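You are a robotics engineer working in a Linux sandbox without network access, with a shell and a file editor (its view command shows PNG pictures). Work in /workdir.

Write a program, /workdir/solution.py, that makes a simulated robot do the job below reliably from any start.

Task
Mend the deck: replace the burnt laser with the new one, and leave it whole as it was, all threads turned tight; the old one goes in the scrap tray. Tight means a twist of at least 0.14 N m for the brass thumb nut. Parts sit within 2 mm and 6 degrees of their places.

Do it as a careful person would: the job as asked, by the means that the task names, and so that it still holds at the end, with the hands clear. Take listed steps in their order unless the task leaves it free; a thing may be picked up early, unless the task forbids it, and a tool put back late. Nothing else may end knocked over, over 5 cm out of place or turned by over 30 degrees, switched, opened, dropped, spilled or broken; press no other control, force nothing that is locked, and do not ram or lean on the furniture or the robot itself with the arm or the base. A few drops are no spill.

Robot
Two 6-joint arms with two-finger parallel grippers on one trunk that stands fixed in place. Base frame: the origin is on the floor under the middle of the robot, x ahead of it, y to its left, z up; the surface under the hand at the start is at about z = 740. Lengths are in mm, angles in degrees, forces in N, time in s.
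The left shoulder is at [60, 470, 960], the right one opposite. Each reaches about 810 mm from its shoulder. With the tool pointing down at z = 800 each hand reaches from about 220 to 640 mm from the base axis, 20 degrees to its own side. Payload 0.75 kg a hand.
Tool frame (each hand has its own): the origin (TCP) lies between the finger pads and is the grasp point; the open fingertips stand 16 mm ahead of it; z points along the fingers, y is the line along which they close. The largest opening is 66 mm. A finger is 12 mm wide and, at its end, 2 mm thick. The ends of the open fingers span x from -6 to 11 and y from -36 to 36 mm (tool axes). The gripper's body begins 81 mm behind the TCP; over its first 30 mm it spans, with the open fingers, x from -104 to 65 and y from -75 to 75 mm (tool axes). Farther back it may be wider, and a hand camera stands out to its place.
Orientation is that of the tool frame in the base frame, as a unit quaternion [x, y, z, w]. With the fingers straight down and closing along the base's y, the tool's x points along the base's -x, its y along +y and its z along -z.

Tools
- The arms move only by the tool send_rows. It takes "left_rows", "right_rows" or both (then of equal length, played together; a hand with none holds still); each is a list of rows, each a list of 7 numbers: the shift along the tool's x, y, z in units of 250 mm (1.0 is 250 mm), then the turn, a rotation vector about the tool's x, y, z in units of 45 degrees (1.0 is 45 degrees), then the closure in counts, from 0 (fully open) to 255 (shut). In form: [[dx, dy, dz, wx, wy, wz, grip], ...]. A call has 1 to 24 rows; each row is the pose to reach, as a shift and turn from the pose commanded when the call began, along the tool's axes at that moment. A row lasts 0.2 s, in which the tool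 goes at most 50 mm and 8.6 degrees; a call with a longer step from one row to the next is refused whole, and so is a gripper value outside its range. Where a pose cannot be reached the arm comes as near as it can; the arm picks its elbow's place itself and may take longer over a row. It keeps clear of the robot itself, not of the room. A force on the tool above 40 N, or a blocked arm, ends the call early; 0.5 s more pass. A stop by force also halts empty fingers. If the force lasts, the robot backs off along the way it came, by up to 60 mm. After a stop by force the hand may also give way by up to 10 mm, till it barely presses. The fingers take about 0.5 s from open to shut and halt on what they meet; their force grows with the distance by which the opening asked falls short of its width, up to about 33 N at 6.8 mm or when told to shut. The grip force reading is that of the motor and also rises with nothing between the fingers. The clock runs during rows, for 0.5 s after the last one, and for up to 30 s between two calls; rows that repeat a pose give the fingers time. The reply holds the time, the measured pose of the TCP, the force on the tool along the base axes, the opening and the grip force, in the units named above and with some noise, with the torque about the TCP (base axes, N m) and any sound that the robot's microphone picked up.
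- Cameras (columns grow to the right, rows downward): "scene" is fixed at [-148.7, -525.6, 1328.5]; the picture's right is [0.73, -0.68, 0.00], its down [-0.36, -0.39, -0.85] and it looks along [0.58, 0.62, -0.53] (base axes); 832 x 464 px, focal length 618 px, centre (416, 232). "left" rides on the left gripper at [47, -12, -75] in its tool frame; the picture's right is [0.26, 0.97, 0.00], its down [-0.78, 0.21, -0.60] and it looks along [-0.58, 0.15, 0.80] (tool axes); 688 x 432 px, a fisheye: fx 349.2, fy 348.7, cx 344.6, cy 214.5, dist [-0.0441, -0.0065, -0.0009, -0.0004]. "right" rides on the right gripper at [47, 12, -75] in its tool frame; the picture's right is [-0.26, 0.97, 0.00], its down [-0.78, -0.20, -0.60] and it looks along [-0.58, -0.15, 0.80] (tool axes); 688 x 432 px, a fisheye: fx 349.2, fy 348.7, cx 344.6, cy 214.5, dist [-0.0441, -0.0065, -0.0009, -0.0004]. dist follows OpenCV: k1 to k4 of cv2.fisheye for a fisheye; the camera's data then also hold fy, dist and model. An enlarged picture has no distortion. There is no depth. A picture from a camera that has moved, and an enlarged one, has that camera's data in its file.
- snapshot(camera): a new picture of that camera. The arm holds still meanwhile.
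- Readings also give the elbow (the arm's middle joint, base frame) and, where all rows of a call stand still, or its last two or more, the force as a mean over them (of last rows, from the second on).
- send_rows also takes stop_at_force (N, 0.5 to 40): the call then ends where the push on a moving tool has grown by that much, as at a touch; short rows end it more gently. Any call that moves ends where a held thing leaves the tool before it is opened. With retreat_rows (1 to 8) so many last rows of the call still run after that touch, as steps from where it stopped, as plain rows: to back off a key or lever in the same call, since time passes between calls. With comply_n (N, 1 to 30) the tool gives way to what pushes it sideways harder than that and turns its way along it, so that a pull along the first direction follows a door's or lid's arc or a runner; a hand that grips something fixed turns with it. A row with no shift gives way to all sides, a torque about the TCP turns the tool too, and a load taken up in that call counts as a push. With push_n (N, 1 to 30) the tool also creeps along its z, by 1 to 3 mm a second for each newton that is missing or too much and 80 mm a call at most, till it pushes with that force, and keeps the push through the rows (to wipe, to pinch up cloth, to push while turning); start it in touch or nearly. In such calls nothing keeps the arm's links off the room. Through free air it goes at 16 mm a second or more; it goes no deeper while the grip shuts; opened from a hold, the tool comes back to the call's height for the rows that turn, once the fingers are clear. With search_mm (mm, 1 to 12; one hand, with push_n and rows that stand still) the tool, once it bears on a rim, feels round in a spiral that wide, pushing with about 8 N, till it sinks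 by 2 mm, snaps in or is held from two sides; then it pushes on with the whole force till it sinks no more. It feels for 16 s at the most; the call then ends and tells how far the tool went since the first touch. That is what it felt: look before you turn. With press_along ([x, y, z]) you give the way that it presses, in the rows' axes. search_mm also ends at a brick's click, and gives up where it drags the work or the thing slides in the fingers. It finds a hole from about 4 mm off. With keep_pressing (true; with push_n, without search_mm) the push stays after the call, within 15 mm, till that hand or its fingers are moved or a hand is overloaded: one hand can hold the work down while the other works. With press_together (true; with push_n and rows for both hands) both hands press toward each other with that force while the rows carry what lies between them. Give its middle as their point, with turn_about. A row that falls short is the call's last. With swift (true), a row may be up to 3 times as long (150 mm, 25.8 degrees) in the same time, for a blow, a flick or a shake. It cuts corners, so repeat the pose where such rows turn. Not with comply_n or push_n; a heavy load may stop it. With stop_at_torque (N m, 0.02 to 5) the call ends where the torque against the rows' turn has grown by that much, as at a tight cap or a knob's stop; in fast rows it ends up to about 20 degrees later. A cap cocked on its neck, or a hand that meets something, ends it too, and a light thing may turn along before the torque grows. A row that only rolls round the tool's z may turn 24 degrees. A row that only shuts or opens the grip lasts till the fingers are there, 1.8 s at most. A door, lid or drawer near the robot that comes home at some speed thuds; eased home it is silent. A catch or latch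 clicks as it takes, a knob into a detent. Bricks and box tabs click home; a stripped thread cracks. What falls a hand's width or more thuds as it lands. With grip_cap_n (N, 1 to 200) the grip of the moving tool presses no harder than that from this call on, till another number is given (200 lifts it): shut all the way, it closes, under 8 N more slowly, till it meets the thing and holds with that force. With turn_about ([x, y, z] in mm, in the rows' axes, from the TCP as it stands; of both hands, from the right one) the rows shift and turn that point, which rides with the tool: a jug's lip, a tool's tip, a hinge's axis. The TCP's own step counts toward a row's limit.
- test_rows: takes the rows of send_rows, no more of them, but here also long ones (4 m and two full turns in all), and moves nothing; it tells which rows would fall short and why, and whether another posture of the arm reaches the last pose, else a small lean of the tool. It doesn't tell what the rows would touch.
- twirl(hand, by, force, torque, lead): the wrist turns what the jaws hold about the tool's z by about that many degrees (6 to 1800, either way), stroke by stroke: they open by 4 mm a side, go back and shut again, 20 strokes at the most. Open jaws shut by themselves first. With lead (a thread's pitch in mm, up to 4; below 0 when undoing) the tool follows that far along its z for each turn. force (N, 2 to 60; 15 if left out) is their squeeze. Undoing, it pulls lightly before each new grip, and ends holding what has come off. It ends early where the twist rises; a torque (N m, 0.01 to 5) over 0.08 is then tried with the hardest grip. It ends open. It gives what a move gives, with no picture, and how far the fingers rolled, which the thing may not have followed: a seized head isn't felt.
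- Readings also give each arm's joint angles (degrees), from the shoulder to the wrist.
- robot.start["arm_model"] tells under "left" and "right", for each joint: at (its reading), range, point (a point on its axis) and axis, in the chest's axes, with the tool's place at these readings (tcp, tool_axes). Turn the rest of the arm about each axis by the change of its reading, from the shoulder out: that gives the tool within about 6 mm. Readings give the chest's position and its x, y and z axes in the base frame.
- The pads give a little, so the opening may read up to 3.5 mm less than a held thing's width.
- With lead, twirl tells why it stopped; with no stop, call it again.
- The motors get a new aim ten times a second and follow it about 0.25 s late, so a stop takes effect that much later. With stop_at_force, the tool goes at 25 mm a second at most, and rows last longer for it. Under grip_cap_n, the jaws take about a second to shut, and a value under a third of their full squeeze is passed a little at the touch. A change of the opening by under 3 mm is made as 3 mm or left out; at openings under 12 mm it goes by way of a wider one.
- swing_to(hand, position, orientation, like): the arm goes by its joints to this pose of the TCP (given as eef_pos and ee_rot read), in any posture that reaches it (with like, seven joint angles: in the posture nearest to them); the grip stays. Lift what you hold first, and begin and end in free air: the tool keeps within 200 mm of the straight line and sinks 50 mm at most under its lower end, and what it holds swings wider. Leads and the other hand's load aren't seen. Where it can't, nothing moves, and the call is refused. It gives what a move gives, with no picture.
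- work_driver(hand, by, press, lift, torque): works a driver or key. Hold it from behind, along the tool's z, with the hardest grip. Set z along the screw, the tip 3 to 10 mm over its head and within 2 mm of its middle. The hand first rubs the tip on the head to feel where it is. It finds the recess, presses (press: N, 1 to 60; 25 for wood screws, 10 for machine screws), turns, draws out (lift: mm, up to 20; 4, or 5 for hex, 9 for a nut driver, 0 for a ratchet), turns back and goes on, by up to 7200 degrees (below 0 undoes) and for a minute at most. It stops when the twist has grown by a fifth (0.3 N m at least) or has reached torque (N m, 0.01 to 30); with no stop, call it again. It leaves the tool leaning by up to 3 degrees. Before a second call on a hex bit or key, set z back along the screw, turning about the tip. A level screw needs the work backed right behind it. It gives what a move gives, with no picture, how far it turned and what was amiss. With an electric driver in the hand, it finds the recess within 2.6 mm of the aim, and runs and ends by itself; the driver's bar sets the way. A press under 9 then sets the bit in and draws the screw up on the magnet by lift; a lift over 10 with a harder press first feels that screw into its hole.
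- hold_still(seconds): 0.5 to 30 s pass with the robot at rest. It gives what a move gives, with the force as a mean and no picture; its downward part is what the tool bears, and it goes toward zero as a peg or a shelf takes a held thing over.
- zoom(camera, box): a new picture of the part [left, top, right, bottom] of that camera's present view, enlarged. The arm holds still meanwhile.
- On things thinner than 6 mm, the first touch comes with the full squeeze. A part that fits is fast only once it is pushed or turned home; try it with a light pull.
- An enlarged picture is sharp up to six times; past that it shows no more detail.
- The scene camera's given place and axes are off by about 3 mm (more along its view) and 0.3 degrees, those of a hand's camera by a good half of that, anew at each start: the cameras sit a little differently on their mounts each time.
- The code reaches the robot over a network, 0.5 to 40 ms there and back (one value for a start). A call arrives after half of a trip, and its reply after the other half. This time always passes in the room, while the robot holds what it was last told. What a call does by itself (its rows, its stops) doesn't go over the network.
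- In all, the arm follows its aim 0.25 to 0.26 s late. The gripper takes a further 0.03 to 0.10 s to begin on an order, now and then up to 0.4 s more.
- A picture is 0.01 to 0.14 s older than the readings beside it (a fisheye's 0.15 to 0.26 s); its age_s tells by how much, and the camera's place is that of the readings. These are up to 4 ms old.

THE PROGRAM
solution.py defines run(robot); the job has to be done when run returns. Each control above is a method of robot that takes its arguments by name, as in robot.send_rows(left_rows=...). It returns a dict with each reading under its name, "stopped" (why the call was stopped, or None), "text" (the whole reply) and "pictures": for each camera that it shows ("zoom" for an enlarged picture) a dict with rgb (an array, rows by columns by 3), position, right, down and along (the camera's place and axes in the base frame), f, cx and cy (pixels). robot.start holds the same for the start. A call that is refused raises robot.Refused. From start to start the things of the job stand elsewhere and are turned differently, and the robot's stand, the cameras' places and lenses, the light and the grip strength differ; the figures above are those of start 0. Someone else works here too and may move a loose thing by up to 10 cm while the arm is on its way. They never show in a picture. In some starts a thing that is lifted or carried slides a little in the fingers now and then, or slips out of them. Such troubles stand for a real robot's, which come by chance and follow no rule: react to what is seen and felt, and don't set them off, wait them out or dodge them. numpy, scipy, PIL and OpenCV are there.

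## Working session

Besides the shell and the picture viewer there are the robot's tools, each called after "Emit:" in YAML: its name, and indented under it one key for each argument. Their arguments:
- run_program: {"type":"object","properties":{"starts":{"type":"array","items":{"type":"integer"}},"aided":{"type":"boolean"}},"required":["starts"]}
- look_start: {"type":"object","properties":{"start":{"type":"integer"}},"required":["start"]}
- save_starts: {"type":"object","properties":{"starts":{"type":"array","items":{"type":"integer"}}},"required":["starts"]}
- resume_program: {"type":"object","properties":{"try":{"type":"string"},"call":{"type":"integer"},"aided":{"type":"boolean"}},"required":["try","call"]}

Start 0 reads:
time: 0.0
left_eef_pos: [347.5, 67.3, 985.5]
left_ee_rot: [0.001, 1.0, 0.007, -0.005]
left_ft_force: [0.4, -0.1, 0.3]
left_torque: [0.0, 0.02, 0.01]
left_gripper_width: 66.0
left_grasp_force: 0.0
left_joint angles: [54.5, 29.1, 0.0, 62.4, 0.0, 89.4, 54.4]
left_elbow: [175.1, 309.1, 1193.1]
right_eef_pos: [397.7, -270.5, 1007.9]
right_ee_rot: [0.0, 1.0, -0.004, -0.004]
right_ft_force: [-0.4, 0.6, 1.1]
right_torque: [0.05, 0.03, 0.01]
right_gripper_width: 66.0
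right_grasp_force: 0.1
right_joint angles: [30.6, 7.4, 0.0, 90.7, -0.1, 82.6, 30.5]
right_elbow: [144.0, -420.2, 1250.1]
chest position: [-0.0, -0.1, 960.1]
chest axes: [[1.0, 0.0, 0.0], [0.0, 1.0, 0.0], [0.0, 0.0, 1.0]]
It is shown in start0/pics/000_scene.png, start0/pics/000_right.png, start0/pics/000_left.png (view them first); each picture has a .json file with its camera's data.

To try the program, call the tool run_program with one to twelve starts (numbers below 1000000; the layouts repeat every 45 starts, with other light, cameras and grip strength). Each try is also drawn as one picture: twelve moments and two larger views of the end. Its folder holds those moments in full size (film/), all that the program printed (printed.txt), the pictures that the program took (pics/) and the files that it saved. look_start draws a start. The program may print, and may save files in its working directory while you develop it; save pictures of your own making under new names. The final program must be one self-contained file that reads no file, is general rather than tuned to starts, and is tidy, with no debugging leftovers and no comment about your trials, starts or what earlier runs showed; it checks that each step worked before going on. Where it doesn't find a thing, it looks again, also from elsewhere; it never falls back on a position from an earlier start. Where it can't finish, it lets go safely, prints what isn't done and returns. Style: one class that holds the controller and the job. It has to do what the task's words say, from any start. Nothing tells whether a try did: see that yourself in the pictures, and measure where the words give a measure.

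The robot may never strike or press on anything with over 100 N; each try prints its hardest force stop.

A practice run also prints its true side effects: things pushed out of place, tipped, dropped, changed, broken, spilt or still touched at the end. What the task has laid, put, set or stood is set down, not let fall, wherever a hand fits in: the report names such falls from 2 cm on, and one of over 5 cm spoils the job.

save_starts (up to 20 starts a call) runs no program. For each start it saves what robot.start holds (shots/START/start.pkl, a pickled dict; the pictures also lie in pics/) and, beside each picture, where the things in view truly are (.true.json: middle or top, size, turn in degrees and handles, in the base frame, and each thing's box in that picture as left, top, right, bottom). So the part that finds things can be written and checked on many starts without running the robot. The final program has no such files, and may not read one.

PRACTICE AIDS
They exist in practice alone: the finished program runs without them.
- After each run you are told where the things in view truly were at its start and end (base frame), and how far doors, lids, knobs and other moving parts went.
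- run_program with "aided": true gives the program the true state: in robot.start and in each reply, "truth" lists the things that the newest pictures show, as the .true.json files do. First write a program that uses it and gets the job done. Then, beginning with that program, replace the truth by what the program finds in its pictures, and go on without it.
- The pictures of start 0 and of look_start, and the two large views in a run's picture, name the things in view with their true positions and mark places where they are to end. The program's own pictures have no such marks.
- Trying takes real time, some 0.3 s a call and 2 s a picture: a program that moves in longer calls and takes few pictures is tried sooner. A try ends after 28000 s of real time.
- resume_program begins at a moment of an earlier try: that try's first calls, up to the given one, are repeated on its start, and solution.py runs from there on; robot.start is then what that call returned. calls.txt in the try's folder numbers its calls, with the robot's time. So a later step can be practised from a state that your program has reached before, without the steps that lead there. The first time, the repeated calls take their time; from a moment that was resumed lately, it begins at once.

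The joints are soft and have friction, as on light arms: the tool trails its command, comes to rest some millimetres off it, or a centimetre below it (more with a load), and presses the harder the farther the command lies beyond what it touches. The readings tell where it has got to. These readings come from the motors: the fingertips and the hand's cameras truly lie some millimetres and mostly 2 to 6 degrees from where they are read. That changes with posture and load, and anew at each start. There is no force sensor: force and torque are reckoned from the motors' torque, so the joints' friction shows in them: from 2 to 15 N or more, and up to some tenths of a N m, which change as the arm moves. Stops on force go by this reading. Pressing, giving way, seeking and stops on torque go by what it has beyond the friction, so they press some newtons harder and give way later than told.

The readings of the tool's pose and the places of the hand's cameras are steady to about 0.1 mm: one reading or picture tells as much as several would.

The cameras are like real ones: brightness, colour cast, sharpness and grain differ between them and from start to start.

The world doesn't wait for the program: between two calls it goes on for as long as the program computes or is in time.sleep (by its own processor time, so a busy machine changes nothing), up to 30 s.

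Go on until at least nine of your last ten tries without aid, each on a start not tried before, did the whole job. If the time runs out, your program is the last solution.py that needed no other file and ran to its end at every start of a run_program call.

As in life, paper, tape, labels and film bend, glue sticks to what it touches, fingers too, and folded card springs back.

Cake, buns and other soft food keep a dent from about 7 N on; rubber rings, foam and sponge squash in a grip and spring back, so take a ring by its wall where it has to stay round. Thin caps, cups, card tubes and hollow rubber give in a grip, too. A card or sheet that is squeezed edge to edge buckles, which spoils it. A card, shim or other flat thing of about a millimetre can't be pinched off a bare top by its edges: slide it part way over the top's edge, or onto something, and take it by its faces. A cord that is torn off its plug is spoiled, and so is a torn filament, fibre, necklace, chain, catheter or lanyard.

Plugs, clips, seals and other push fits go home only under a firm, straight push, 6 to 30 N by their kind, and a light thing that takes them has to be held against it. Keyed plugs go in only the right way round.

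```bash
cd /workdir; ls -laR . | head -50; cat start0/pics/*.json; nproc; free -g; python3 -c "import cv2, scipy, numpy; print(cv2.__version__, scipy.__version__, numpy.__version__)"
```

```text
.:
total 16
drwxr-xr-x  4 agent agent 4096 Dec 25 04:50 .
drwxr-xr-x 22 root  root  4096 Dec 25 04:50 ..
drwxr-xr-x  2 agent agent 4096 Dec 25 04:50 pics
drwxr-xr-x  3 agent agent 4096 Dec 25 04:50 start0

./pics:
total 8
drwxr-xr-x 2 agent agent 4096 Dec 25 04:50 .
drwxr-xr-x 4 agent agent 4096 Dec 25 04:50 ..

./start0:
total 12
drwxr-xr-x 3 agent agent 4096 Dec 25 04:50 .
drwxr-xr-x 4 agent agent 4096 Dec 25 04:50 ..
drwxr-xr-x 2 agent agent 4096 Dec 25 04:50 pics

./start0/pics:
total 1188
drwxr-xr-x 2 agent agent   4096 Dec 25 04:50 .
drwxr-xr-x 3 agent agent   4096 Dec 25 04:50 ..
-rw-r--r-- 1 agent agent    272 Jan  1  1970 000_left.json
-rw-r--r-- 1 agent agent 376057 Jan  1  1970 000_left.png
-rw-r--r-- 1 agent agent    277 Jan  1  1970 000_right.json
-rw-r--r-- 1 agent agent 356038 Jan  1  1970 000_right.png
-rw-r--r-- 1 agent agent    195 Jan  1  1970 000_scene.json
-rw-r--r-- 1 agent agent 462468 Jan  1  1970 000_scene.png
{"position": [300.7, 53.7, 1061.6], "right": [-0.255, 0.9668, 0.013], "down": [0.7812, 0.1981, 0.5921], "along": [0.5699, 0.1611, -0.8057], "f": 349.2, "cx": 344.6, "cy": 214.5, "fy": 348.7, "dist": [-0.0441, -0.0065, -0.0009, -0.0004], "model": "fisheye", "age_s": 0.233}{"position": [351.8, -257.5, 1083.8], "right": [0.2552, 0.9669, -0.0118], "down": [0.7814, -0.199, 0.5915], "along": [0.5695, -0.1602, -0.8062], "f": 349.2, "cx": 344.6, "cy": 214.5, "fy": 348.7, "dist": [-0.0441, -0.0065, -0.0009, -0.0004], "model": "fisheye", "age_s": 0.216}{"position": [-148.7, -525.6, 1328.5], "right": [0.7337, -0.6795, 0.0], "down": [-0.3601, -0.3888, -0.848],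 "along": [0.5762, 0.6222, -0.53], "f": 617.6, "cx": 416.0, "cy": 232.0, "age_s": 0.045}2
               total        used        free      shared  buff/cache   available
Mem:               3           0           3           0           0           3
Swap:              0           0           0
4.12.0 1.16.1 2.3.5
```

View /workdir/start0/pics/000_scene.png

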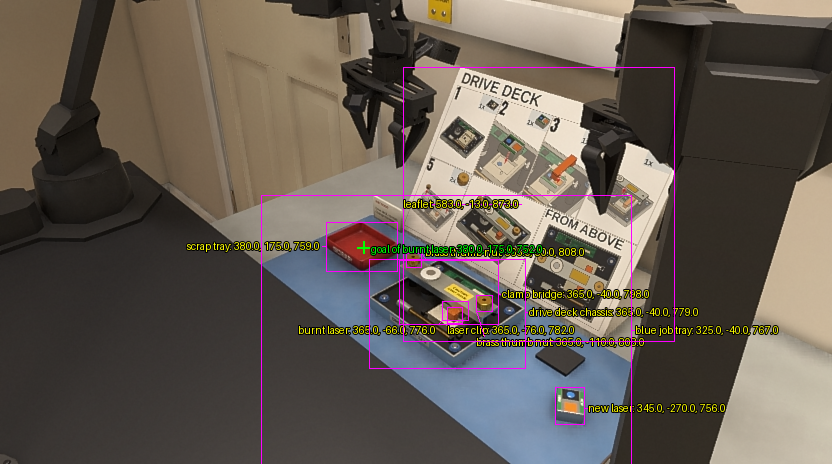

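View /workdir/start0/pics/000_right.png

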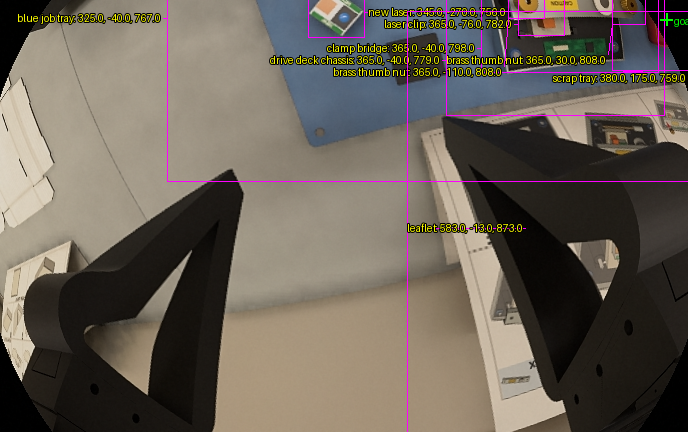

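View /workdir/start0/pics/000_left.png

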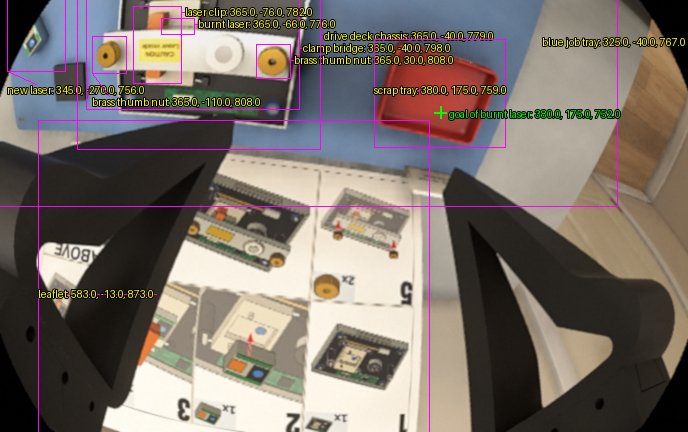

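Emit:
save_starts:
  starts: [0,1,2,3,4,5,6,7,8,9,10,11,12,13,14,15,16,17,18,19]

```text
shots/0: start.pkl, pics/000_scene.true.json, pics/000_right.true.json, pics/000_left.true.json
shots/1: start.pkl, pics/000_scene.true.json, pics/000_right.true.json, pics/000_left.true.json
shots/2: start.pkl, pics/000_scene.true.json, pics/000_right.true.json, pics/000_left.true.json
shots/3: start.pkl, pics/000_scene.true.json, pics/000_right.true.json, pics/000_left.true.json
shots/4: start.pkl, pics/000_scene.true.json, pics/000_right.true.json, pics/000_left.true.json
shots/5: start.pkl, pics/000_scene.true.json, pics/000_right.true.json, pics/000_left.true.json
shots/6: start.pkl, pics/000_scene.true.json, pics/000_right.true.json, pics/000_left.true.json
shots/7: start.pkl, pics/000_scene.true.json, pics/000_right.true.json, pics/000_left.true.json
shots/8: start.pkl, pics/000_scene.true.json, pics/000_right.true.json, pics/000_left.true.json
shots/9: start.pkl, pics/000_scene.true.json, pics/000_right.true.json, pics/000_left.true.json
shots/10: start.pkl, pics/000_scene.true.json, pics/000_right.true.json, pics/000_left.true.json
shots/11: start.pkl, pics/000_scene.true.json, pics/000_right.true.json, pics/000_left.true.json
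shots/12: start.pkl, pics/000_scene.true.json, pics/000_right.true.json, pics/000_left.true.json
shots/13: start.pkl, pics/000_scene.true.json, pics/000_right.true.json, pics/000_left.true.json
shots/14: start.pkl, pics/000_scene.true.json, pics/000_right.true.json, pics/000_left.true.json
shots/15: start.pkl, pics/000_scene.true.json, pics/000_right.true.json, pics/000_left.true.json
shots/16: start.pkl, pics/000_scene.true.json, pics/000_right.true.json, pics/000_left.true.json
shots/17: start.pkl, pics/000_scene.true.json, pics/000_right.true.json, pics/000_left.true.json
shots/18: start.pkl, pics/000_scene.true.json, pics/000_right.true.json, pics/000_left.true.json
shots/19: start.pkl, pics/000_scene.true.json, pics/000_right.true.json, pics/000_left.true.json
```

Emit:
look_start:
  start: 1

```text
time: 0.0
left_eef_pos: [333.5, 119.6, 1016.1]
left_ee_rot: [0.0, 1.0, 0.005, -0.003]
left_ft_force: [0.5, -1.1, 0.3]
left_torque: [-0.01, -0.03, 0.0]
left_gripper_width: 65.9
left_grasp_force: 0.0
left_joint angles: [52.1, 17.6, 0.0, 74.7, 0.0, 88.5, 52.0]
left_elbow: [151.0, 353.8, 1228.1]
right_eef_pos: [354.3, -222.9, 1072.8]
right_ee_rot: [-0.001, 1.0, -0.004, -0.003]
right_ft_force: [-0.5, -0.1, 0.3]
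right_torque: [0.03, 0.0, 0.02]
right_gripper_width: 65.9
right_grasp_force: 0.1
right_joint angles: [40.0, 5.3, 0.0, 81.0, -0.1, 94.3, 39.9]
right_elbow: [126.8, -414.3, 1253.3]
chest position: [-0.1, -0.1, 960.0]
chest axes: [[1.0, 0.0004, 0.0], [-0.0004, 1.0, 0.0], [0.0, 0.0, 1.0]]
pictures: runs/002_start1/pics/000_scene.png, runs/002_start1/pics/000_right.png, runs/002_start1/pics/000_left.png
```

```bash
cd /workdir; cat shots/0/pics/000_scene.true.json; echo; python3 -c "
import pickle
d=pickle.load(open('shots/0/start.pkl','rb'))
for k,v in d.items():
    if k!='pictures': print(k,':',v)
for k,v in d['pictures'].items():
    print(k,{a:(b if a!='rgb' else b.shape) for a,b in v.items()})
"
```

```text
{"time_s": 0.0, "things": [{"name": "new laser", "centre": [345.0, -270.0, 756.0], "size": [38.0, 32.0, 17.0], "yaw": -145.0, "tilt": 0, "foot_top_z": [748.0, 765.0], "box": [555, 387, 584, 424]}, {"name": "clamp bridge", "centre": [365.0, -40.0, 798.0], "size": [164.0, 34.0, 16.0], "yaw": -90.0, "tilt": 0, "foot_top_z": [790.0, 806.0], "box": [399, 260, 498, 324]}, {"name": "laser clip", "centre": [365.0, -76.0, 782.0], "size": [14.0, 58.0, 13.0], "yaw": -90.0, "tilt": 0, "foot_top_z": [775.0, 788.0], "box": [447, 307, 462, 323]}, {"name": "brass thumb nut", "centre": [365.0, 30.0, 808.0], "size": [22.0, 22.0, 14.0], "yaw": -90.0, "tilt": 0, "foot_top_z": [801.0, 815.0], "box": [406, 253, 421, 267]}, {"name": "brass thumb nut", "centre": [365.0, -110.0, 808.0], "size": [22.0, 22.0, 14.0], "yaw": -90.0, "tilt": 0, "foot_top_z": [801.0, 815.0], "box": [476, 295, 492, 311]}, {"name": "burnt laser", "centre": [365.0, -66.0, 776.0], "size": [38.0, 32.0, 17.0], "yaw": -90.0, "tilt": 0, "foot_top_z": [768.0, 785.0], "box": [442, 301, 468, 320]}, {"name": "scrap tray", "top":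 [380.0, 175.0, 752.0], "size": [90.0, 70.0], "yaw": -90.0}, {"name": "drive deck chassis", "centre": [365.0, -40.0, 779.0], "size": [172.0, 146.0, 62.0], "yaw": -90.0, "tilt": 0, "foot_top_z": [748.0, 810.0], "box": [369, 259, 525, 368]}, {"name": "scrap tray", "centre": [380.0, 175.0, 759.0], "size": [100.0, 80.0, 22.0], "yaw": -90.0, "tilt": 0, "foot_top_z": [748.0, 770.0], "box": [326, 222, 397, 271]}, {"name": "blue job tray", "centre": [325.0, -40.0, 767.0], "size": [600.0, 300.0, 54.0], "yaw": -90.0, "tilt": 0, "foot_top_z": [740.0, 794.0], "box": [261, 195, 631, 464]}, {"name": "leaflet", "centre": [583.0, -13.0, 873.0], "size": [420.0, 193.0, 265.0], "yaw": -89.0, "tilt": 0, "foot_top_z": [740.0, 1005.0], "box": [403, 67, 674, 341]}]}
stopped : None
text : time: 0.0
left_eef_pos: [347.5, 67.3, 985.5]
left_ee_rot: [0.001, 1.0, 0.007, -0.005]
left_ft_force: [0.4, -0.1, 0.3]
left_torque: [0.0, 0.02, 0.01]
left_gripper_width: 66.0
left_grasp_force: 0.0
left_joint angles: [54.5, 29.1, 0.0, 62.4, 0.0, 89.4, 54.4]
left_elbow: [175.1, 309.1, 1193.1]
right_eef_pos: [397.7, -270.5, 1007.9]
right_ee_rot: [0.0, 1.0, -0.004, -0.004]
right_ft_force: [-0.4, 0.6, 1.1]
right_torque: [0.05, 0.03, 0.01]
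right_gripper_width: 66.0
right_grasp_force: 0.1
right_joint angles: [30.6, 7.4, 0.0, 90.7, -0.1, 82.6, 30.5]
right_elbow: [144.0, -420.2, 1250.1]
chest position: [-0.0, -0.1, 960.1]
chest axes: [[1.0, 0.0, 0.0], [0.0, 1.0, 0.0], [0.0, 0.0, 1.0]]
time : 0.0
left_eef_pos : [347.5, 67.3, 985.5]
left_ee_rot : [0.001, 1.0, 0.007, -0.005]
left_ft_force : [0.4, -0.1, 0.3]
left_torque : [0.0, 0.02, 0.01]
left_gripper_width : 66.0
left_grasp_force : 0.0
left_joint angles : [54.5, 29.1, 0.0, 62.4, 0.0, 89.4, 54.4]
left_elbow : [175.1, 309.1, 1193.1]
right_eef_pos : [397.7, -270.5, 1007.9]
right_ee_rot : [0.0, 1.0, -0.004, -0.004]
right_ft_force : [-0.4, 0.6, 1.1]
right_torque : [0.05, 0.03, 0.01]
right_gripper_width : 66.0
right_grasp_force : 0.1
right_joint angles : [30.6, 7.4, 0.0, 90.7, -0.1, 82.6, 30.5]
right_elbow : [144.0, -420.2, 1250.1]
chest position : [-0.0, -0.1, 960.1]
chest axes : [[1.0, 0.0, 0.0], [0.0, 1.0, 0.0], [0.0, 0.0, 1.0]]
arm_model : {'left': {'at': [54.48, 29.12, 0.0, 62.38, -0.01, 89.43, 54.38], 'range': [[-175.0, 175.0], [-104.0, 70.0], [0.0, 0.0], [2.0, 178.0], [-175.0, 175.0], [-105.0, 126.0], [-175.0, 175.0]], 'point': [[60.0, 470.0, -48.0], [60.0, 470.0, 0.0], [60.0, 470.0, 0.0], [175.1, 308.8, 233.1], [291.2, 146.1, 227.9], [349.3, 64.8, 225.2], [348.3, 66.1, 120.5]], 'axis': [[0.0, 0.0, -1.0], [0.8139, 0.581, 0.0], [0.0, 0.0, 0.0], [0.8139, 0.581, 0.0], [-0.5808, 0.8136, 0.0262], [0.8139, 0.581, 0.0002], [0.0093, -0.0133, 0.9999]], 'slides': [False, False, False, False, False, False, False], 'tcp': [347.5, 67.4, 25.5], 'tool_axes': [[-1.0, 0.0009, 0.0085], [0.0011, 0.9999, 0.0133], [-0.0085, 0.0133, -0.9999]]}, 'right': {'at': [30.62, 7.37, 0.0, 90.71, -0.07, 82.63, 30.54], 'range': [[-175.0, 175.0], [-104.0, 70.0], [0.0, 0.0], [2.0, 178.0], [-175.0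, 175.0], [-105.0, 126.0], [-175.0, 175.0]], 'point': [[60.0, -470.0, -48.1], [60.0, -470.0, 0.0], [60.0, -470.0, 0.0], [143.9, -420.3, 289.9], [314.3, -319.4, 261.8], [399.5, -269.0, 247.7], [398.5, -269.8, 143.0]], 'axis': [[0.0, 0.0, 1.0], [-0.5094, 0.8605, 0.0], [0.0, 0.0, 0.0], [-0.5094, 0.8605, 0.0], [0.852, 0.5043, -0.1405], [-0.5096, 0.8604, -0.0013], [-0.01, -0.0074, -0.9999]], 'slides': [False, False, False, False, False, False, False], 'tcp': [397.6, -270.5, 48.0], 'tool_axes': [[-1.0, -0.0008, 0.0092], [-0.0009, 1.0, -0.0074], [-0.0092, -0.0074, -0.9999]]}}
scene {'position': array([-148.7, -525.6, 1328.5]), 'right': array([ 0.7337, -0.6795,  0.    ]), 'down': array([-0.3601, -0.3888, -0.848 ]), 'along': array([ 0.5762,  0.6222, -0.53  ]), 'f': 617.6, 'cx': 416.0, 'cy': 232.0, 'age_s': 0.045, 'rgb': (464, 832, 3)}
right {'position': array([ 351.8, -257.5, 1083.8]), 'right': array([ 0.2552,  0.9669, -0.0118]), 'down': array([ 0.7814, -0.199 ,  0.5915]), 'along': array([ 0.5695, -0.1602, -0.8062]), 'f': 349.2, 'cx': 344.6, 'cy': 214.5, 'fy': 348.7, 'dist': array([-0.0441, -0.0065, -0.0009, -0.0004]), 'model': 'fisheye', 'age_s': 0.216, 'rgb': (432, 688, 3)}
left {'position': array([ 300.7,   53.7, 1061.6]), 'right': array([-0.255 ,  0.9668,  0.013 ]), 'down': array([0.7812, 0.1981, 0.5921]), 'along': array([ 0.5699,  0.1611, -0.8057]), 'f': 349.2, 'cx': 344.6, 'cy': 214.5, 'fy': 348.7, 'dist': array([-0.0441, -0.0065, -0.0009, -0.0004]), 'model': 'fisheye', 'age_s': 0.233, 'rgb': (432, 688, 3)}
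```

View /workdir/shots/0/pics/000_scene.png

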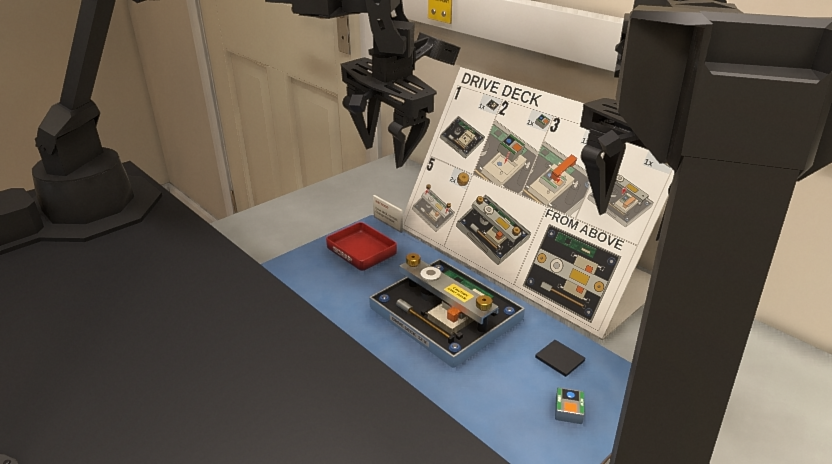

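```bash
cd /workdir; cat > summ.py <<'E'
import json,sys,pickle,glob
import numpy as np
for s in map(int,sys.argv[1:]):
    T={}
    for c in ('scene','left','right'):
        for t in json.load(open(f'shots/{s}/pics/000_{c}.true.json'))['things']:
            if 'centre' in t: T[(t['name'],tuple(t['centre']))]=t
    d=pickle.load(open(f'shots/{s}/start.pkl','rb'))
    print(s,d['left_eef_pos'],d['right_eef_pos'],d['chest position'],d['pictures']['scene']['position'])
    print('   ',' | '.join(f"{k[0][:9]} {int(k[1][0])},{int(k[1][1])},{int(k[1][2])} y{int(t['yaw'])}" for k,t in sorted(T.items())))
E
python3 summ.py $(seq 0 19)
python3 -c "
from PIL import Image
W=Image.new('RGB',(832*2,464*3))
for i,s in enumerate([1,2,3,4,5,6]):
    W.paste(Image.open(f'shots/{s}/pics/000_scene.png'),((i%2)*832,(i//2)*464))
W.save('pics/m1.png')
"
```

```text
0 [347.5, 67.3, 985.5] [397.7, -270.5, 1007.9] [-0.0, -0.1, 960.1] [-148.7 -525.6 1328.5]
    blue job  325,-40,767 y-90 | brass thu 365,-110,808 y-90 | brass thu 365,30,808 y-90 | burnt las 365,-66,776 y-90 | clamp bri 365,-40,798 y-90 | drive dec 365,-40,779 y-90 | laser cli 365,-76,782 y-90 | leaflet 583,-13,873 y-89 | new laser 345,-270,756 y-145 | scrap tra 380,175,759 y-90
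1 [333.5, 119.6, 1016.1] [354.3, -222.9, 1072.8] [-0.1, -0.1, 960.0] [ 199.1  567.4 1373.4]
    blue job  425,-40,767 y-90 | brass thu 465,-110,808 y-90 | brass thu 465,30,808 y-90 | burnt las 465,-66,776 y-90 | clamp bri 465,-40,798 y-90 | drive dec 465,-40,779 y-90 | laser cli 465,-76,782 y-90 | leaflet 680,-40,873 y-90 | new laser 425,-249,756 y-167 | scrap tra 480,175,759 y-90
2 [275.5, 89.6, 1056.4] [367.5, -199.2, 1004.9] [0.1, -0.0, 959.9] [  65.6  -84.9 1662.1]
    blue job  325,-40,767 y-90 | brass thu 365,-110,808 y-90 | brass thu 365,30,808 y-90 | burnt las 365,-66,776 y-90 | clamp bri 365,-40,798 y-90 | drive dec 365,-40,779 y-90 | laser cli 365,-76,782 y-90 | leaflet 580,-40,873 y-90 | new laser 379,-258,756 y-55 | scrap tra 380,175,759 y-90
3 [333.5, 119.8, 1043.6] [347.7, -233.2, 1084.4] [-0.1, -0.1, 960.2] [  23.9 -399.5 1505.2]
    blue job  325,-40,767 y-90 | brass thu 365,-110,808 y-90 | brass thu 365,30,808 y-90 | burnt las 365,-66,776 y-90 | clamp bri 365,-40,798 y-90 | drive dec 365,-40,779 y-90 | laser cli 365,-76,782 y-90 | leaflet 580,-40,873 y-90 | new laser 370,-191,760 y9 | scrap tra 380,175,759 y-90
4 [276.6, 87.0, 1080.2] [367.2, -201.2, 1021.6] [-0.1, -0.1, 959.8] [-137.6 -880.1 1527.5]
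    blue job  425,-40,767 y-90 | brass thu 465,-110,808 y-90 | brass thu 465,30,808 y-90 | burnt las 465,-66,776 y-90 | clamp bri 465,-40,798 y-90 | drive dec 465,-40,779 y-90 | laser cli 465,-76,782 y-90 | leaflet 680,-40,873 y-90 | new laser 515,-304,756 y-49 | scrap tra 480,175,759 y-90
5 [318.1, 155.6, 1047.7] [333.4, -117.1, 1004.3] [0.0, -0.0, 960.0] [ -82.  -405.6 1318.4]
    blue job  375,10,767 y-90 | brass thu 415,-60,808 y-90 | brass thu 415,80,808 y-90 | burnt las 415,-16,776 y-90 | clamp bri 415,10,798 y-90 | drive dec 415,10,779 y-90 | laser cli 415,-26,782 y-90 | leaflet 633,32,873 y-90 | new laser 472,-114,756 y85 | scrap tra 430,225,759 y-90
6 [319.7, 153.3, 1061.5] [278.5, -79.4, 1083.6] [-0.0, -0.1, 959.9] [  82.   997.5 1475.4]
    blue job  425,60,767 y-90 | brass thu 465,-10,808 y-90 | brass thu 465,130,808 y-90 | burnt las 465,34,776 y-90 | clamp bri 465,60,798 y-90 | drive dec 465,60,779 y-90 | laser cli 465,24,782 y-90 | leaflet 680,60,873 y-90 | new laser 451,-115,756 y19 | scrap tra 480,275,759 y-90
7 [350.1, 229.4, 1022.5] [279.1, -77.4, 1062.1] [0.1, 0.0, 959.9] [ 133.   102.7 1674.6]
    blue job  375,60,767 y-90 | brass thu 415,-10,808 y-90 | brass thu 415,130,808 y-90 | burnt las 415,34,776 y-90 | clamp bri 415,60,798 y-90 | drive dec 415,60,779 y-90 | laser cli 415,24,782 y-90 | leaflet 630,60,873 y-90 | new laser 481,-187,756 y-45 | scrap tra 448,216,759 y171
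8 [348.5, 62.0, 990.3] [307.1, -177.2, 1089.1] [0.1, 0.0, 960.0] [ 275.2 -636.  1399.1]
    blue job  475,-90,767 y-90 | brass thu 515,-160,808 y-90 | brass thu 515,-20,808 y-90 | burnt las 515,-116,776 y-90 | clamp bri 515,-90,798 y-90 | drive dec 515,-90,779 y-90 | laser cli 515,-126,782 y-90 | leaflet 730,-90,873 y-90 | new laser 488,-283,756 y-29 | scrap tra 505,77,759 y64
9 [285.1, 56.3, 1060.2] [322.4, -146.4, 1009.8] [-0.0, 0.0, 959.9] [ -86.2 -359.5 1503.4]
    blue job  325,-40,767 y-90 | brass thu 365,-110,808 y-90 | brass thu 365,30,808 y-90 | burnt las 365,-66,776 y-90 | clamp bri 365,-40,798 y-90 | drive dec 365,-40,779 y-90 | laser cli 365,-76,782 y-90 | leaflet 580,-40,873 y-90 | new laser 316,-221,756 y19 | scrap tra 380,175,759 y-90
10 [328.2, 134.1, 1042.9] [274.0, -94.3, 1058.9] [-0.1, 0.0, 960.0] [ 124.2  748.6 1040.7]
    blue job  375,10,767 y-90 | brass thu 415,-60,808 y-90 | brass thu 415,80,808 y-90 | burnt las 415,-16,776 y-90 | clamp bri 415,10,798 y-90 | drive dec 415,10,779 y-90 | laser cli 415,-26,782 y-90 | leaflet 630,10,873 y-90 | new laser 377,-204,756 y44 | scrap tra 430,225,759 y-90
11 [279.2, 77.6, 1074.6] [306.5, -177.0, 1085.3] [-0.1, -0.1, 959.9] [-160.7 -537.8 1217.1]
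    blue job  325,-40,767 y-90 | brass thu 365,-110,808 y-90 | brass thu 365,30,808 y-90 | burnt las 365,-66,776 y-90 | clamp bri 365,-40,798 y-90 | drive dec 365,-40,779 y-90 | laser cli 365,-76,782 y-90 | leaflet 580,-40,873 y-90 | new laser 354,-201,756 y102 | scrap tra 358,110,759 y14
12 [348.2, 63.1, 963.0] [351.5, -227.5, 1077.0] [-0.0, 0.0, 959.9] [ 166.8 -155.9 1668.6]
    blue job  375,-40,767 y-90 | brass thu 415,-110,808 y-90 | brass thu 415,30,808 y-90 | burnt las 415,-66,776 y-90 | clamp bri 415,-40,798 y-90 | drive dec 415,-40,779 y-90 | laser cli 415,-76,782 y-90 | leaflet 630,-40,873 y-90 | new laser 427,-299,756 y-164 | scrap tra 402,116,759 y-17
13 [346.6, 70.1, 1028.3] [339.5, -244.5, 1073.5] [-0.0, -0.1, 959.9] [  75.4  126.4 1647.9]
    blue job  325,-90,767 y-90 | brass thu 365,-160,808 y-90 | brass thu 365,-20,808 y-90 | burnt las 365,-116,776 y-90 | clamp bri 365,-90,798 y-90 | drive dec 365,-90,779 y-90 | laser cli 365,-126,782 y-90 | leaflet 580,-90,873 y-90 | new laser 390,-331,756 y50 | scrap tra 380,125,759 y-90
14 [423.4, 282.5, 1042.5] [278.0, -84.1, 1086.7] [0.1, -0.0, 959.9] [ 151.8  735.6 1308.4]
    blue job  375,60,767 y-90 | brass thu 415,-10,808 y-90 | brass thu 415,130,808 y-90 | burnt las 415,34,776 y-90 | clamp bri 415,60,798 y-90 | drive dec 415,60,779 y-90 | laser cli 415,24,782 y-90 | leaflet 630,60,873 y-90 | new laser 489,-63,756 y-96 | scrap tra 370,218,759 y-171
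15 [328.4, 133.3, 1039.9] [478.8, -339.2, 991.2] [0.2, 0.0, 960.0] [ 135.3 -449.4 1569.8]
    blue job  425,-40,767 y-90 | brass thu 465,-110,808 y-90 | brass thu 465,30,808 y-90 | burnt las 465,-66,776 y-90 | clamp bri 465,-40,798 y-90 | drive dec 465,-40,779 y-90 | laser cli 465,-76,782 y-90 | leaflet 682,-59,873 y-90 | new laser 501,-308,756 y52 | scrap tra 480,175,759 y-90
16 [343.2, 87.8, 1044.6] [325.0, -264.1, 1079.4] [-0.0, 0.0, 960.1] [ 199.3  622.5 1042.2]
    blue job  425,-90,767 y-90 | brass thu 465,-160,808 y-90 | brass thu 465,-20,808 y-90 | burnt las 465,-116,776 y-90 | clamp bri 465,-90,798 y-90 | drive dec 465,-90,779 y-90 | laser cli 465,-126,782 y-90 | leaflet 680,-90,873 y-90 | new laser 452,-284,756 y51 | scrap tra 412,62,759 y12
17 [345.5, 74.0, 962.9] [362.0, -208.9, 1011.5] [-0.1, 0.1, 960.0] [ 138.1 -667.2 1320.9]
    blue job  425,-40,767 y-90 | brass thu 465,-110,808 y-90 | brass thu 465,30,808 y-90 | burnt las 465,-66,776 y-90 | clamp bri 465,-40,798 y-90 | drive dec 465,-40,779 y-90 | laser cli 465,-76,782 y-90 | leaflet 682,7,873 y-90 | new laser 463,-290,756 y44 | scrap tra 480,175,759 y-90
18 [349.3, 60.1, 1001.7] [431.6, -346.5, 1000.3] [-0.0, -0.2, 960.0] [  83.8 -818.9 1133.9]
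    blue job  375,-90,767 y-90 | brass thu 415,-160,808 y-90 | brass thu 415,-20,808 y-90 | burnt las 415,-116,776 y-90 | clamp bri 415,-90,798 y-90 | drive dec 415,-90,779 y-90 | laser cli 415,-126,782 y-90 | leaflet 630,-90,873 y-90 | new laser 444,-351,756 y155 | scrap tra 430,125,759 y-90
19 [346.2, 73.0, 998.5] [343.5, -239.6, 1092.1] [0.0, 0.0, 959.9] [  99.     7.2 1634.3]
    blue job  425,-90,767 y-90 | brass thu 465,-160,808 y-90 | brass thu 465,-20,808 y-90 | burnt las 465,-116,776 y-90 | clamp bri 465,-90,798 y-90 | drive dec 465,-90,779 y-90 | laser cli 465,-126,782 y-90 | leaflet 680,-90,873 y-90 | new laser 421,-209,756 y87 | scrap tra 472,72,759 y80
```

View /workdir/pics/m1.png

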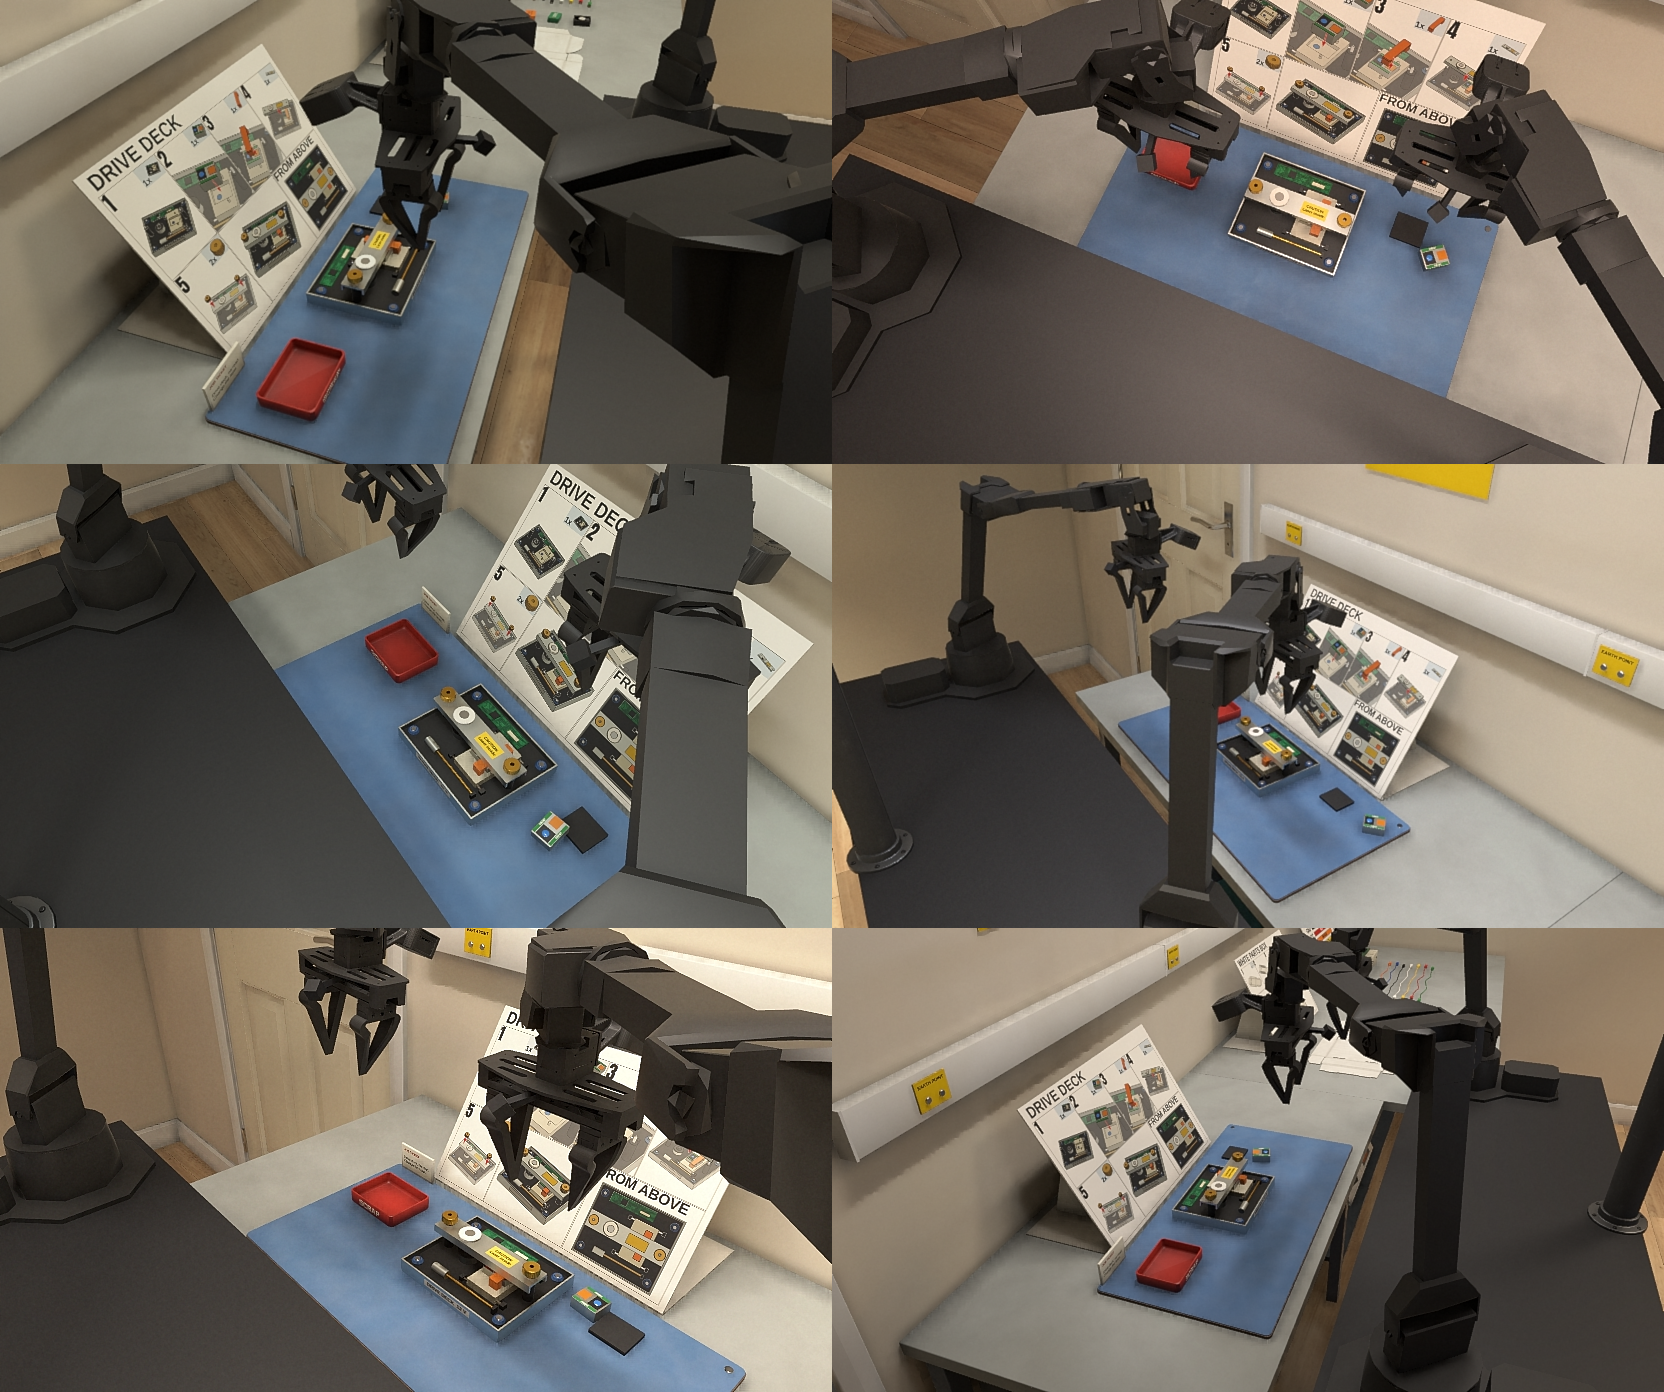

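Emit:
save_starts:
  starts: [20,21,22,23,24,25,26,27,28,29,30,31,32,33,34,35,36,37,38,39]

```text
shots/20: start.pkl, pics/000_scene.true.json, pics/000_right.true.json, pics/000_left.true.json
shots/21: start.pkl, pics/000_scene.true.json, pics/000_right.true.json, pics/000_left.true.json
shots/22: start.pkl, pics/000_scene.true.json, pics/000_right.true.json, pics/000_left.true.json
shots/23: start.pkl, pics/000_scene.true.json, pics/000_right.true.json, pics/000_left.true.json
shots/24: start.pkl, pics/000_scene.true.json, pics/000_right.true.json, pics/000_left.true.json
shots/25: start.pkl, pics/000_scene.true.json, pics/000_right.true.json, pics/000_left.true.json
shots/26: start.pkl, pics/000_scene.true.json, pics/000_right.true.json, pics/000_left.true.json
shots/27: start.pkl, pics/000_scene.true.json, pics/000_right.true.json, pics/000_left.true.json
shots/28: start.pkl, pics/000_scene.true.json, pics/000_right.true.json, pics/000_left.true.json
shots/29: start.pkl, pics/000_scene.true.json, pics/000_right.true.json, pics/000_left.true.json
shots/30: start.pkl, pics/000_scene.true.json, pics/000_right.true.json, pics/000_left.true.json
shots/31: start.pkl, pics/000_scene.true.json, pics/000_right.true.json, pics/000_left.true.json
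shots/32: start.pkl, pics/000_scene.true.json, pics/000_right.true.json, pics/000_left.true.json
shots/33: start.pkl, pics/000_scene.true.json, pics/000_right.true.json, pics/000_left.true.json
shots/34: start.pkl, pics/000_scene.true.json, pics/000_right.true.json, pics/000_left.true.json
shots/35: start.pkl, pics/000_scene.true.json, pics/000_right.true.json, pics/000_left.true.json
shots/36: start.pkl, pics/000_scene.true.json, pics/000_right.true.json, pics/000_left.true.json
shots/37: start.pkl, pics/000_scene.true.json, pics/000_right.true.json, pics/000_left.true.json
shots/38: start.pkl, pics/000_scene.true.json, pics/000_right.true.json, pics/000_left.true.json
shots/39: start.pkl, pics/000_scene.true.json, pics/000_right.true.json, pics/000_left.true.json
```

Emit:
save_starts:
  starts: [40,41,42,43,44,45,46]

```text
shots/40: start.pkl, pics/000_scene.true.json, pics/000_right.true.json, pics/000_left.true.json
shots/41: start.pkl, pics/000_scene.true.json, pics/000_right.true.json, pics/000_left.true.json
shots/42: start.pkl, pics/000_scene.true.json, pics/000_right.true.json, pics/000_left.true.json
shots/43: start.pkl, pics/000_scene.true.json, pics/000_right.true.json, pics/000_left.true.json
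shots/44: start.pkl, pics/000_scene.true.json, pics/000_right.true.json, pics/000_left.true.json
shots/45: start.pkl, pics/000_scene.true.json, pics/000_right.true.json, pics/000_left.true.json
shots/46: start.pkl, pics/000_scene.true.json, pics/000_right.true.json, pics/000_left.true.json
```

```bash
cd /workdir; python3 summ.py $(seq 20 46) | sed -e 's/brass thu[^|]*| //g' -e 's/burnt las[^|]*| //' -e 's/clamp bri[^|]*| //' -e 's/laser cli[^|]*| //' -e 's/blue job[^|]*| //'; python3 - <<'E'
import json
for s in (3,0,20,30):
  for t in json.load(open(f'/workdir/shots/{s}/pics/000_scene.true.json'))['things']:
    if t['name']=='new laser': print(t)
E
```

```text
20 [401.8, 115.3, 963.2] [375.4, -183.3, 1005.2] [-0.0, -0.2, 960.0] [  -17.5 -1055.3  1207.7]
    drive dec 365,-40,779 y-90 | leaflet 580,-40,873 y-90 | new laser 441,-220,761 y106 | scrap tra 380,175,759 y-90
21 [281.6, 70.4, 1053.2] [342.2, -239.8, 1067.5] [0.0, -0.1, 960.1] [-199.4 -510.  1198.9]
    drive dec 365,-40,779 y-90 | leaflet 580,-40,873 y-90 | new laser 391,-219,762 y-22 | scrap tra 380,175,759 y-90
22 [344.7, 80.3, 1026.8] [350.2, -228.6, 1082.7] [-0.0, 0.0, 960.0] [ 282.2  -87.7 1657.8]
    drive dec 515,-90,779 y-90 | new laser 514,-268,756 y-85 | scrap tra 530,125,759 y-90
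23 [349.9, 53.3, 998.2] [344.0, -237.7, 1044.5] [-0.2, -0.0, 960.1] [-104.9  418.6 1309. ]
    drive dec 365,-90,779 y-90 | leaflet 585,-77,873 y-90 | new laser 410,-320,756 y123 | scrap tra 388,73,759 y-80
24 [262.3, 124.1, 1091.0] [328.6, -132.8, 1039.5] [0.0, 0.1, 960.1] [-129.2 -475.1 1321.8]
    drive dec 365,10,779 y-90 | leaflet 580,10,873 y-90 | new laser 408,-196,760 y-179 | scrap tra 380,225,759 y-90
25 [331.8, 124.6, 997.3] [377.6, -180.0, 991.0] [-0.1, 0.0, 960.1] [-150.6  486.5 1312.7]
    drive dec 365,10,779 y-90 | leaflet 580,10,873 y-90 | new laser 385,-220,756 y-180 | scrap tra 330,171,759 y-157
26 [278.0, 83.8, 1053.9] [323.8, -143.4, 1015.6] [-0.1, 0.0, 960.1] [  18.5 -904.1 1517.6]
    drive dec 465,-40,779 y-90 | leaflet 680,-40,873 y-90 | new laser 387,-167,756 y5 | scrap tra 513,113,759 y-167
27 [341.2, 94.7, 993.4] [384.8, -246.7, 1031.8] [0.0, 0.1, 960.1] [ 156.1 -707.7 1290.7]
    drive dec 415,-90,779 y-90 | leaflet 630,-90,873 y-90 | new laser 379,-283,756 y24 | scrap tra 430,125,759 y-90
28 [352.1, 36.0, 961.3] [392.5, -295.1, 1046.6] [0.0, -0.1, 960.1] [-357.9  545.2 1606.3]
    drive dec 365,-90,779 y-90 | leaflet 580,-90,873 y-90 | new laser 424,-299,760 y-105 | scrap tra 380,125,759 y-90
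29 [275.5, 91.3, 1066.6] [269.2, -108.0, 1065.7] [-0.1, 0.1, 960.0] [ 103.6  751.3 1104.5]
    drive dec 365,10,779 y-90 | leaflet 583,-44,873 y-89 | new laser 417,-248,756 y176 | scrap tra 380,225,759 y-90
30 [315.0, 162.7, 1089.2] [370.2, -195.1, 1017.9] [0.0, 0.1, 959.9] [ 178.   -44.1 1674.2]
    drive dec 415,10,779 y-90 | leaflet 630,10,873 y-90 | new laser 339,-124,756 y11 | scrap tra 396,167,759 y-177
31 [281.7, 68.8, 1052.0] [328.6, -258.6, 1051.9] [-0.1, 0.0, 960.0] [ 224.5  472.5 1365.2]
    drive dec 465,-90,779 y-90 | leaflet 680,-90,873 y-90 | new laser 491,-347,756 y-85 | scrap tra 482,70,759 y-7
32 [283.6, 62.4, 1082.4] [422.3, -316.0, 1064.1] [-0.3, 0.1, 959.9] [ -81.7 -423.9 1523.5]
    drive dec 365,-90,779 y-90 | leaflet 580,-90,873 y-90 | new laser 290,-214,756 y-118 | scrap tra 344,70,759 y105
33 [289.0, 22.2, 1040.5] [392.5, -287.1, 1027.1] [0.1, 0.1, 960.2] [-233.7  441.6 1178.2]
    drive dec 365,-90,779 y-90 | leaflet 580,-90,873 y-90 | new laser 419,-315,756 y136 | scrap tra 380,125,759 y-90
34 [352.4, 28.3, 962.3] [404.3, -322.9, 1012.9] [0.0, -0.1, 960.0] [  16.8 -428.  1533.2]
    drive dec 365,-90,779 y-90 | leaflet 580,-90,873 y-90 | new laser 353,-256,756 y153 | scrap tra 379,79,759 y139
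35 [349.0, 61.6, 1020.3] [342.5, -240.6, 1051.7] [-0.0, 0.0, 960.1] [ -86.7  474.4 1303.2]
    drive dec 365,-40,779 y-90 | leaflet 583,-61,873 y-90 | new laser 351,-273,756 y20 | scrap tra 369,128,759 y31
36 [337.6, 106.5, 1002.4] [313.6, -165.2, 1064.8] [-0.1, 0.1, 959.8] [-149.8  508.3 1320.2]
    drive dec 365,-90,779 y-90 | leaflet 580,-90,873 y-90 | new laser 294,34,756 y49 | scrap tra 380,125,759 y-90
37 [349.3, 59.8, 1010.0] [397.3, -316.0, 1093.2] [0.2, -0.0, 960.1] [-148.  -903.2 1580.4]
    drive dec 465,-140,779 y-90 | leaflet 680,-140,873 y-90 | new laser 506,-392,756 y-91 | scrap tra 480,75,759 y-90
38 [289.6, 11.8, 1043.3] [305.4, -323.4, 1039.4] [0.1, -0.0, 960.0] [ -55.5  291.2 1501.7]
    drive dec 365,-140,779 y-90 | leaflet 580,-140,873 y-90 | new laser 314,-281,756 y-74 | scrap tra 380,75,759 y-90
39 [343.1, 88.4, 1023.0] [361.7, -210.1, 1010.1] [0.1, -0.1, 959.8] [ 214.8 -170.8 1704.5]
    drive dec 515,-90,779 y-90 | leaflet 730,-90,873 y-90 | new laser 616,-338,756 y169 | scrap tra 530,125,759 y-90
40 [287.2, 41.4, 1060.5] [368.0, -283.8, 1073.6] [0.1, 0.1, 960.1] [ 182.6  514.3 1415. ]
    drive dec 465,-90,779 y-90 | leaflet 680,-90,873 y-90 | new laser 404,-219,756 y94 | scrap tra 480,125,759 y-90
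41 [353.4, 17.5, 962.0] [336.0, -249.3, 1075.5] [-0.1, 0.1, 960.1] [ 177.9 -697.7 1393.5]
    drive dec 465,-140,779 y-90 | leaflet 685,-160,873 y-90 | new laser 438,-303,756 y117 | scrap tra 426,18,759 y160
42 [375.0, 185.1, 986.8] [330.1, -128.5, 1004.9] [0.2, -0.2, 960.1] [-178.  -418.6 1313.1]
    drive dec 365,10,779 y-90 | leaflet 580,10,873 y-90 | new laser 419,-133,762 y130 | scrap tra 337,171,759 y85
43 [306.2, 178.9, 1070.6] [392.4, -143.3, 964.0] [-0.0, 0.1, 960.0] [  13.5 -354.1 1506.9]
    drive dec 365,10,779 y-90 | leaflet 580,10,873 y-90 | new laser 427,-110,756 y-87 | scrap tra 349,177,759 y72
44 [274.6, 94.4, 1073.7] [371.8, -191.6, 1000.8] [-0.0, 0.1, 960.0] [ 143.5  642.6 1362.1]
    drive dec 415,-40,779 y-90 | leaflet 633,-77,873 y-90 | new laser 350,-196,756 y-110 | scrap tra 430,175,759 y-90
45 [345.0, 80.2, 1019.6] [353.6, -223.3, 987.8] [0.0, 0.2, 960.0] [  19.9 -103.4 1646.2]
    drive dec 365,-40,779 y-90 | leaflet 583,-13,873 y-89 | new laser 345,-270,756 y-145 | scrap tra 380,175,759 y-90
46 [325.8, 139.1, 1015.7] [316.8, -159.1, 1074.6] [0.1, -0.0, 960.0] [ 136.9 -547.5 1426.9]
    drive dec 465,-40,779 y-90 | leaflet 680,-40,873 y-90 | new laser 425,-249,756 y-167 | scrap tra 480,175,759 y-90
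{'name': 'new laser', 'centre': [370.0, -191.0, 760.0], 'size': [38.0, 32.0, 17.0], 'yaw': 9.0, 'tilt': 9, 'foot_top_z': [748.0, 771.0], 'box': [531, 347, 570, 388]}
{'name': 'new laser', 'centre': [345.0, -270.0, 756.0], 'size': [38.0, 32.0, 17.0], 'yaw': -145.0, 'tilt': 0, 'foot_top_z': [748.0, 765.0], 'box': [555, 387, 584, 424]}
{'name': 'new laser', 'centre': [441.0, -220.0, 761.0], 'size': [38.0, 32.0, 17.0], 'yaw': 106.0, 'tilt': 13, 'foot_top_z': [748.0, 774.0], 'box': [507, 336, 539, 356]}
{'name': 'new laser', 'centre': [339.0, -124.0, 756.0], 'size': [38.0, 32.0, 17.0], 'yaw': 11.0, 'tilt': 0, 'foot_top_z': [748.0, 765.0], 'box': [482, 252, 505, 277]}
```

```bash
cd /workdir; cat > solution.py <<'E'
import numpy as np, pickle
from scipy.spatial.transform import Rotation as Rot
from PIL import Image

def pose(r,h): return np.array(r[h+'_eef_pos'],float), Rot.from_quat(r[h+'_ee_rot']).as_matrix()
DOWN=np.diag([-1.,1,-1])
def run(robot):
    r=robot.start
    cmd={h:pose(r,h) for h in ('left','right')}
    def move(h,p,R,grip=0,**kw):
        p0,R0=cmd[h]
        d=R0.T@(np.array(p,float)-p0); w=Rot.from_matrix(R0.T@R).as_rotvec(degrees=True)
        n=int(max(np.ceil(np.linalg.norm(d)/30),np.ceil(np.linalg.norm(w)/8),1))
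        rows=[list(d*k/n/250)+list(w*k/n/45)+[grip] for k in range(1,n+1)]
        rows+= [rows[-1]]*2
        r=robot.send_rows(**{h+'_rows':rows},**kw)
        cmd[h]=(np.array(p,float),R)
        print(h,p,'->',r[h+'_eef_pos'],r[h+'_ee_rot'],r[h+'_ft_force'],r['stopped'],list(r['pictures']))
        return r
    r=move('left',[280,300,1050],DOWN)
    print(r['text']); print([k for k in r])
    r=move('right',[280,-330,1050],DOWN)
    for box in ([430,60,570,200],[500,90,680,240],[400,160,540,290],[510,195,650,340],[365,185,415,240],[360,240,530,370],[525,330,605,430]):
        z=robot.zoom(camera='scene',box=box)
    print(z['text']); print({a:(b if a!='rgb' else b.shape) for a,b in z['pictures']['zoom'].items()})
    r=move('right',[330,-50,900],DOWN)
    z=robot.snapshot(camera='right')
    print(z['text']); print(z.get('truth'))
    z=robot.zoom(camera='right',box=[150,0,550,260])
    print(z['text']); print({a:(b if a!='rgb' else b.shape) for a,b in z['pictures']['zoom'].items()})
    r=move('right',[350,-66,850],DOWN)
    z=robot.snapshot(camera='right')
    z=robot.zoom(camera='right',box=[150,0,550,260])
    r=move('right',[300,-66,850],DOWN)
    z=robot.snapshot(camera='right')
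    z=robot.zoom(camera='right',box=[200,100,500,330])
    r=move('right',[345,-270,820],DOWN)
    z=robot.snapshot(camera='right')
    z=robot.zoom(camera='right',box=[250,30,450,200])
E
```

```text
(no output)
```

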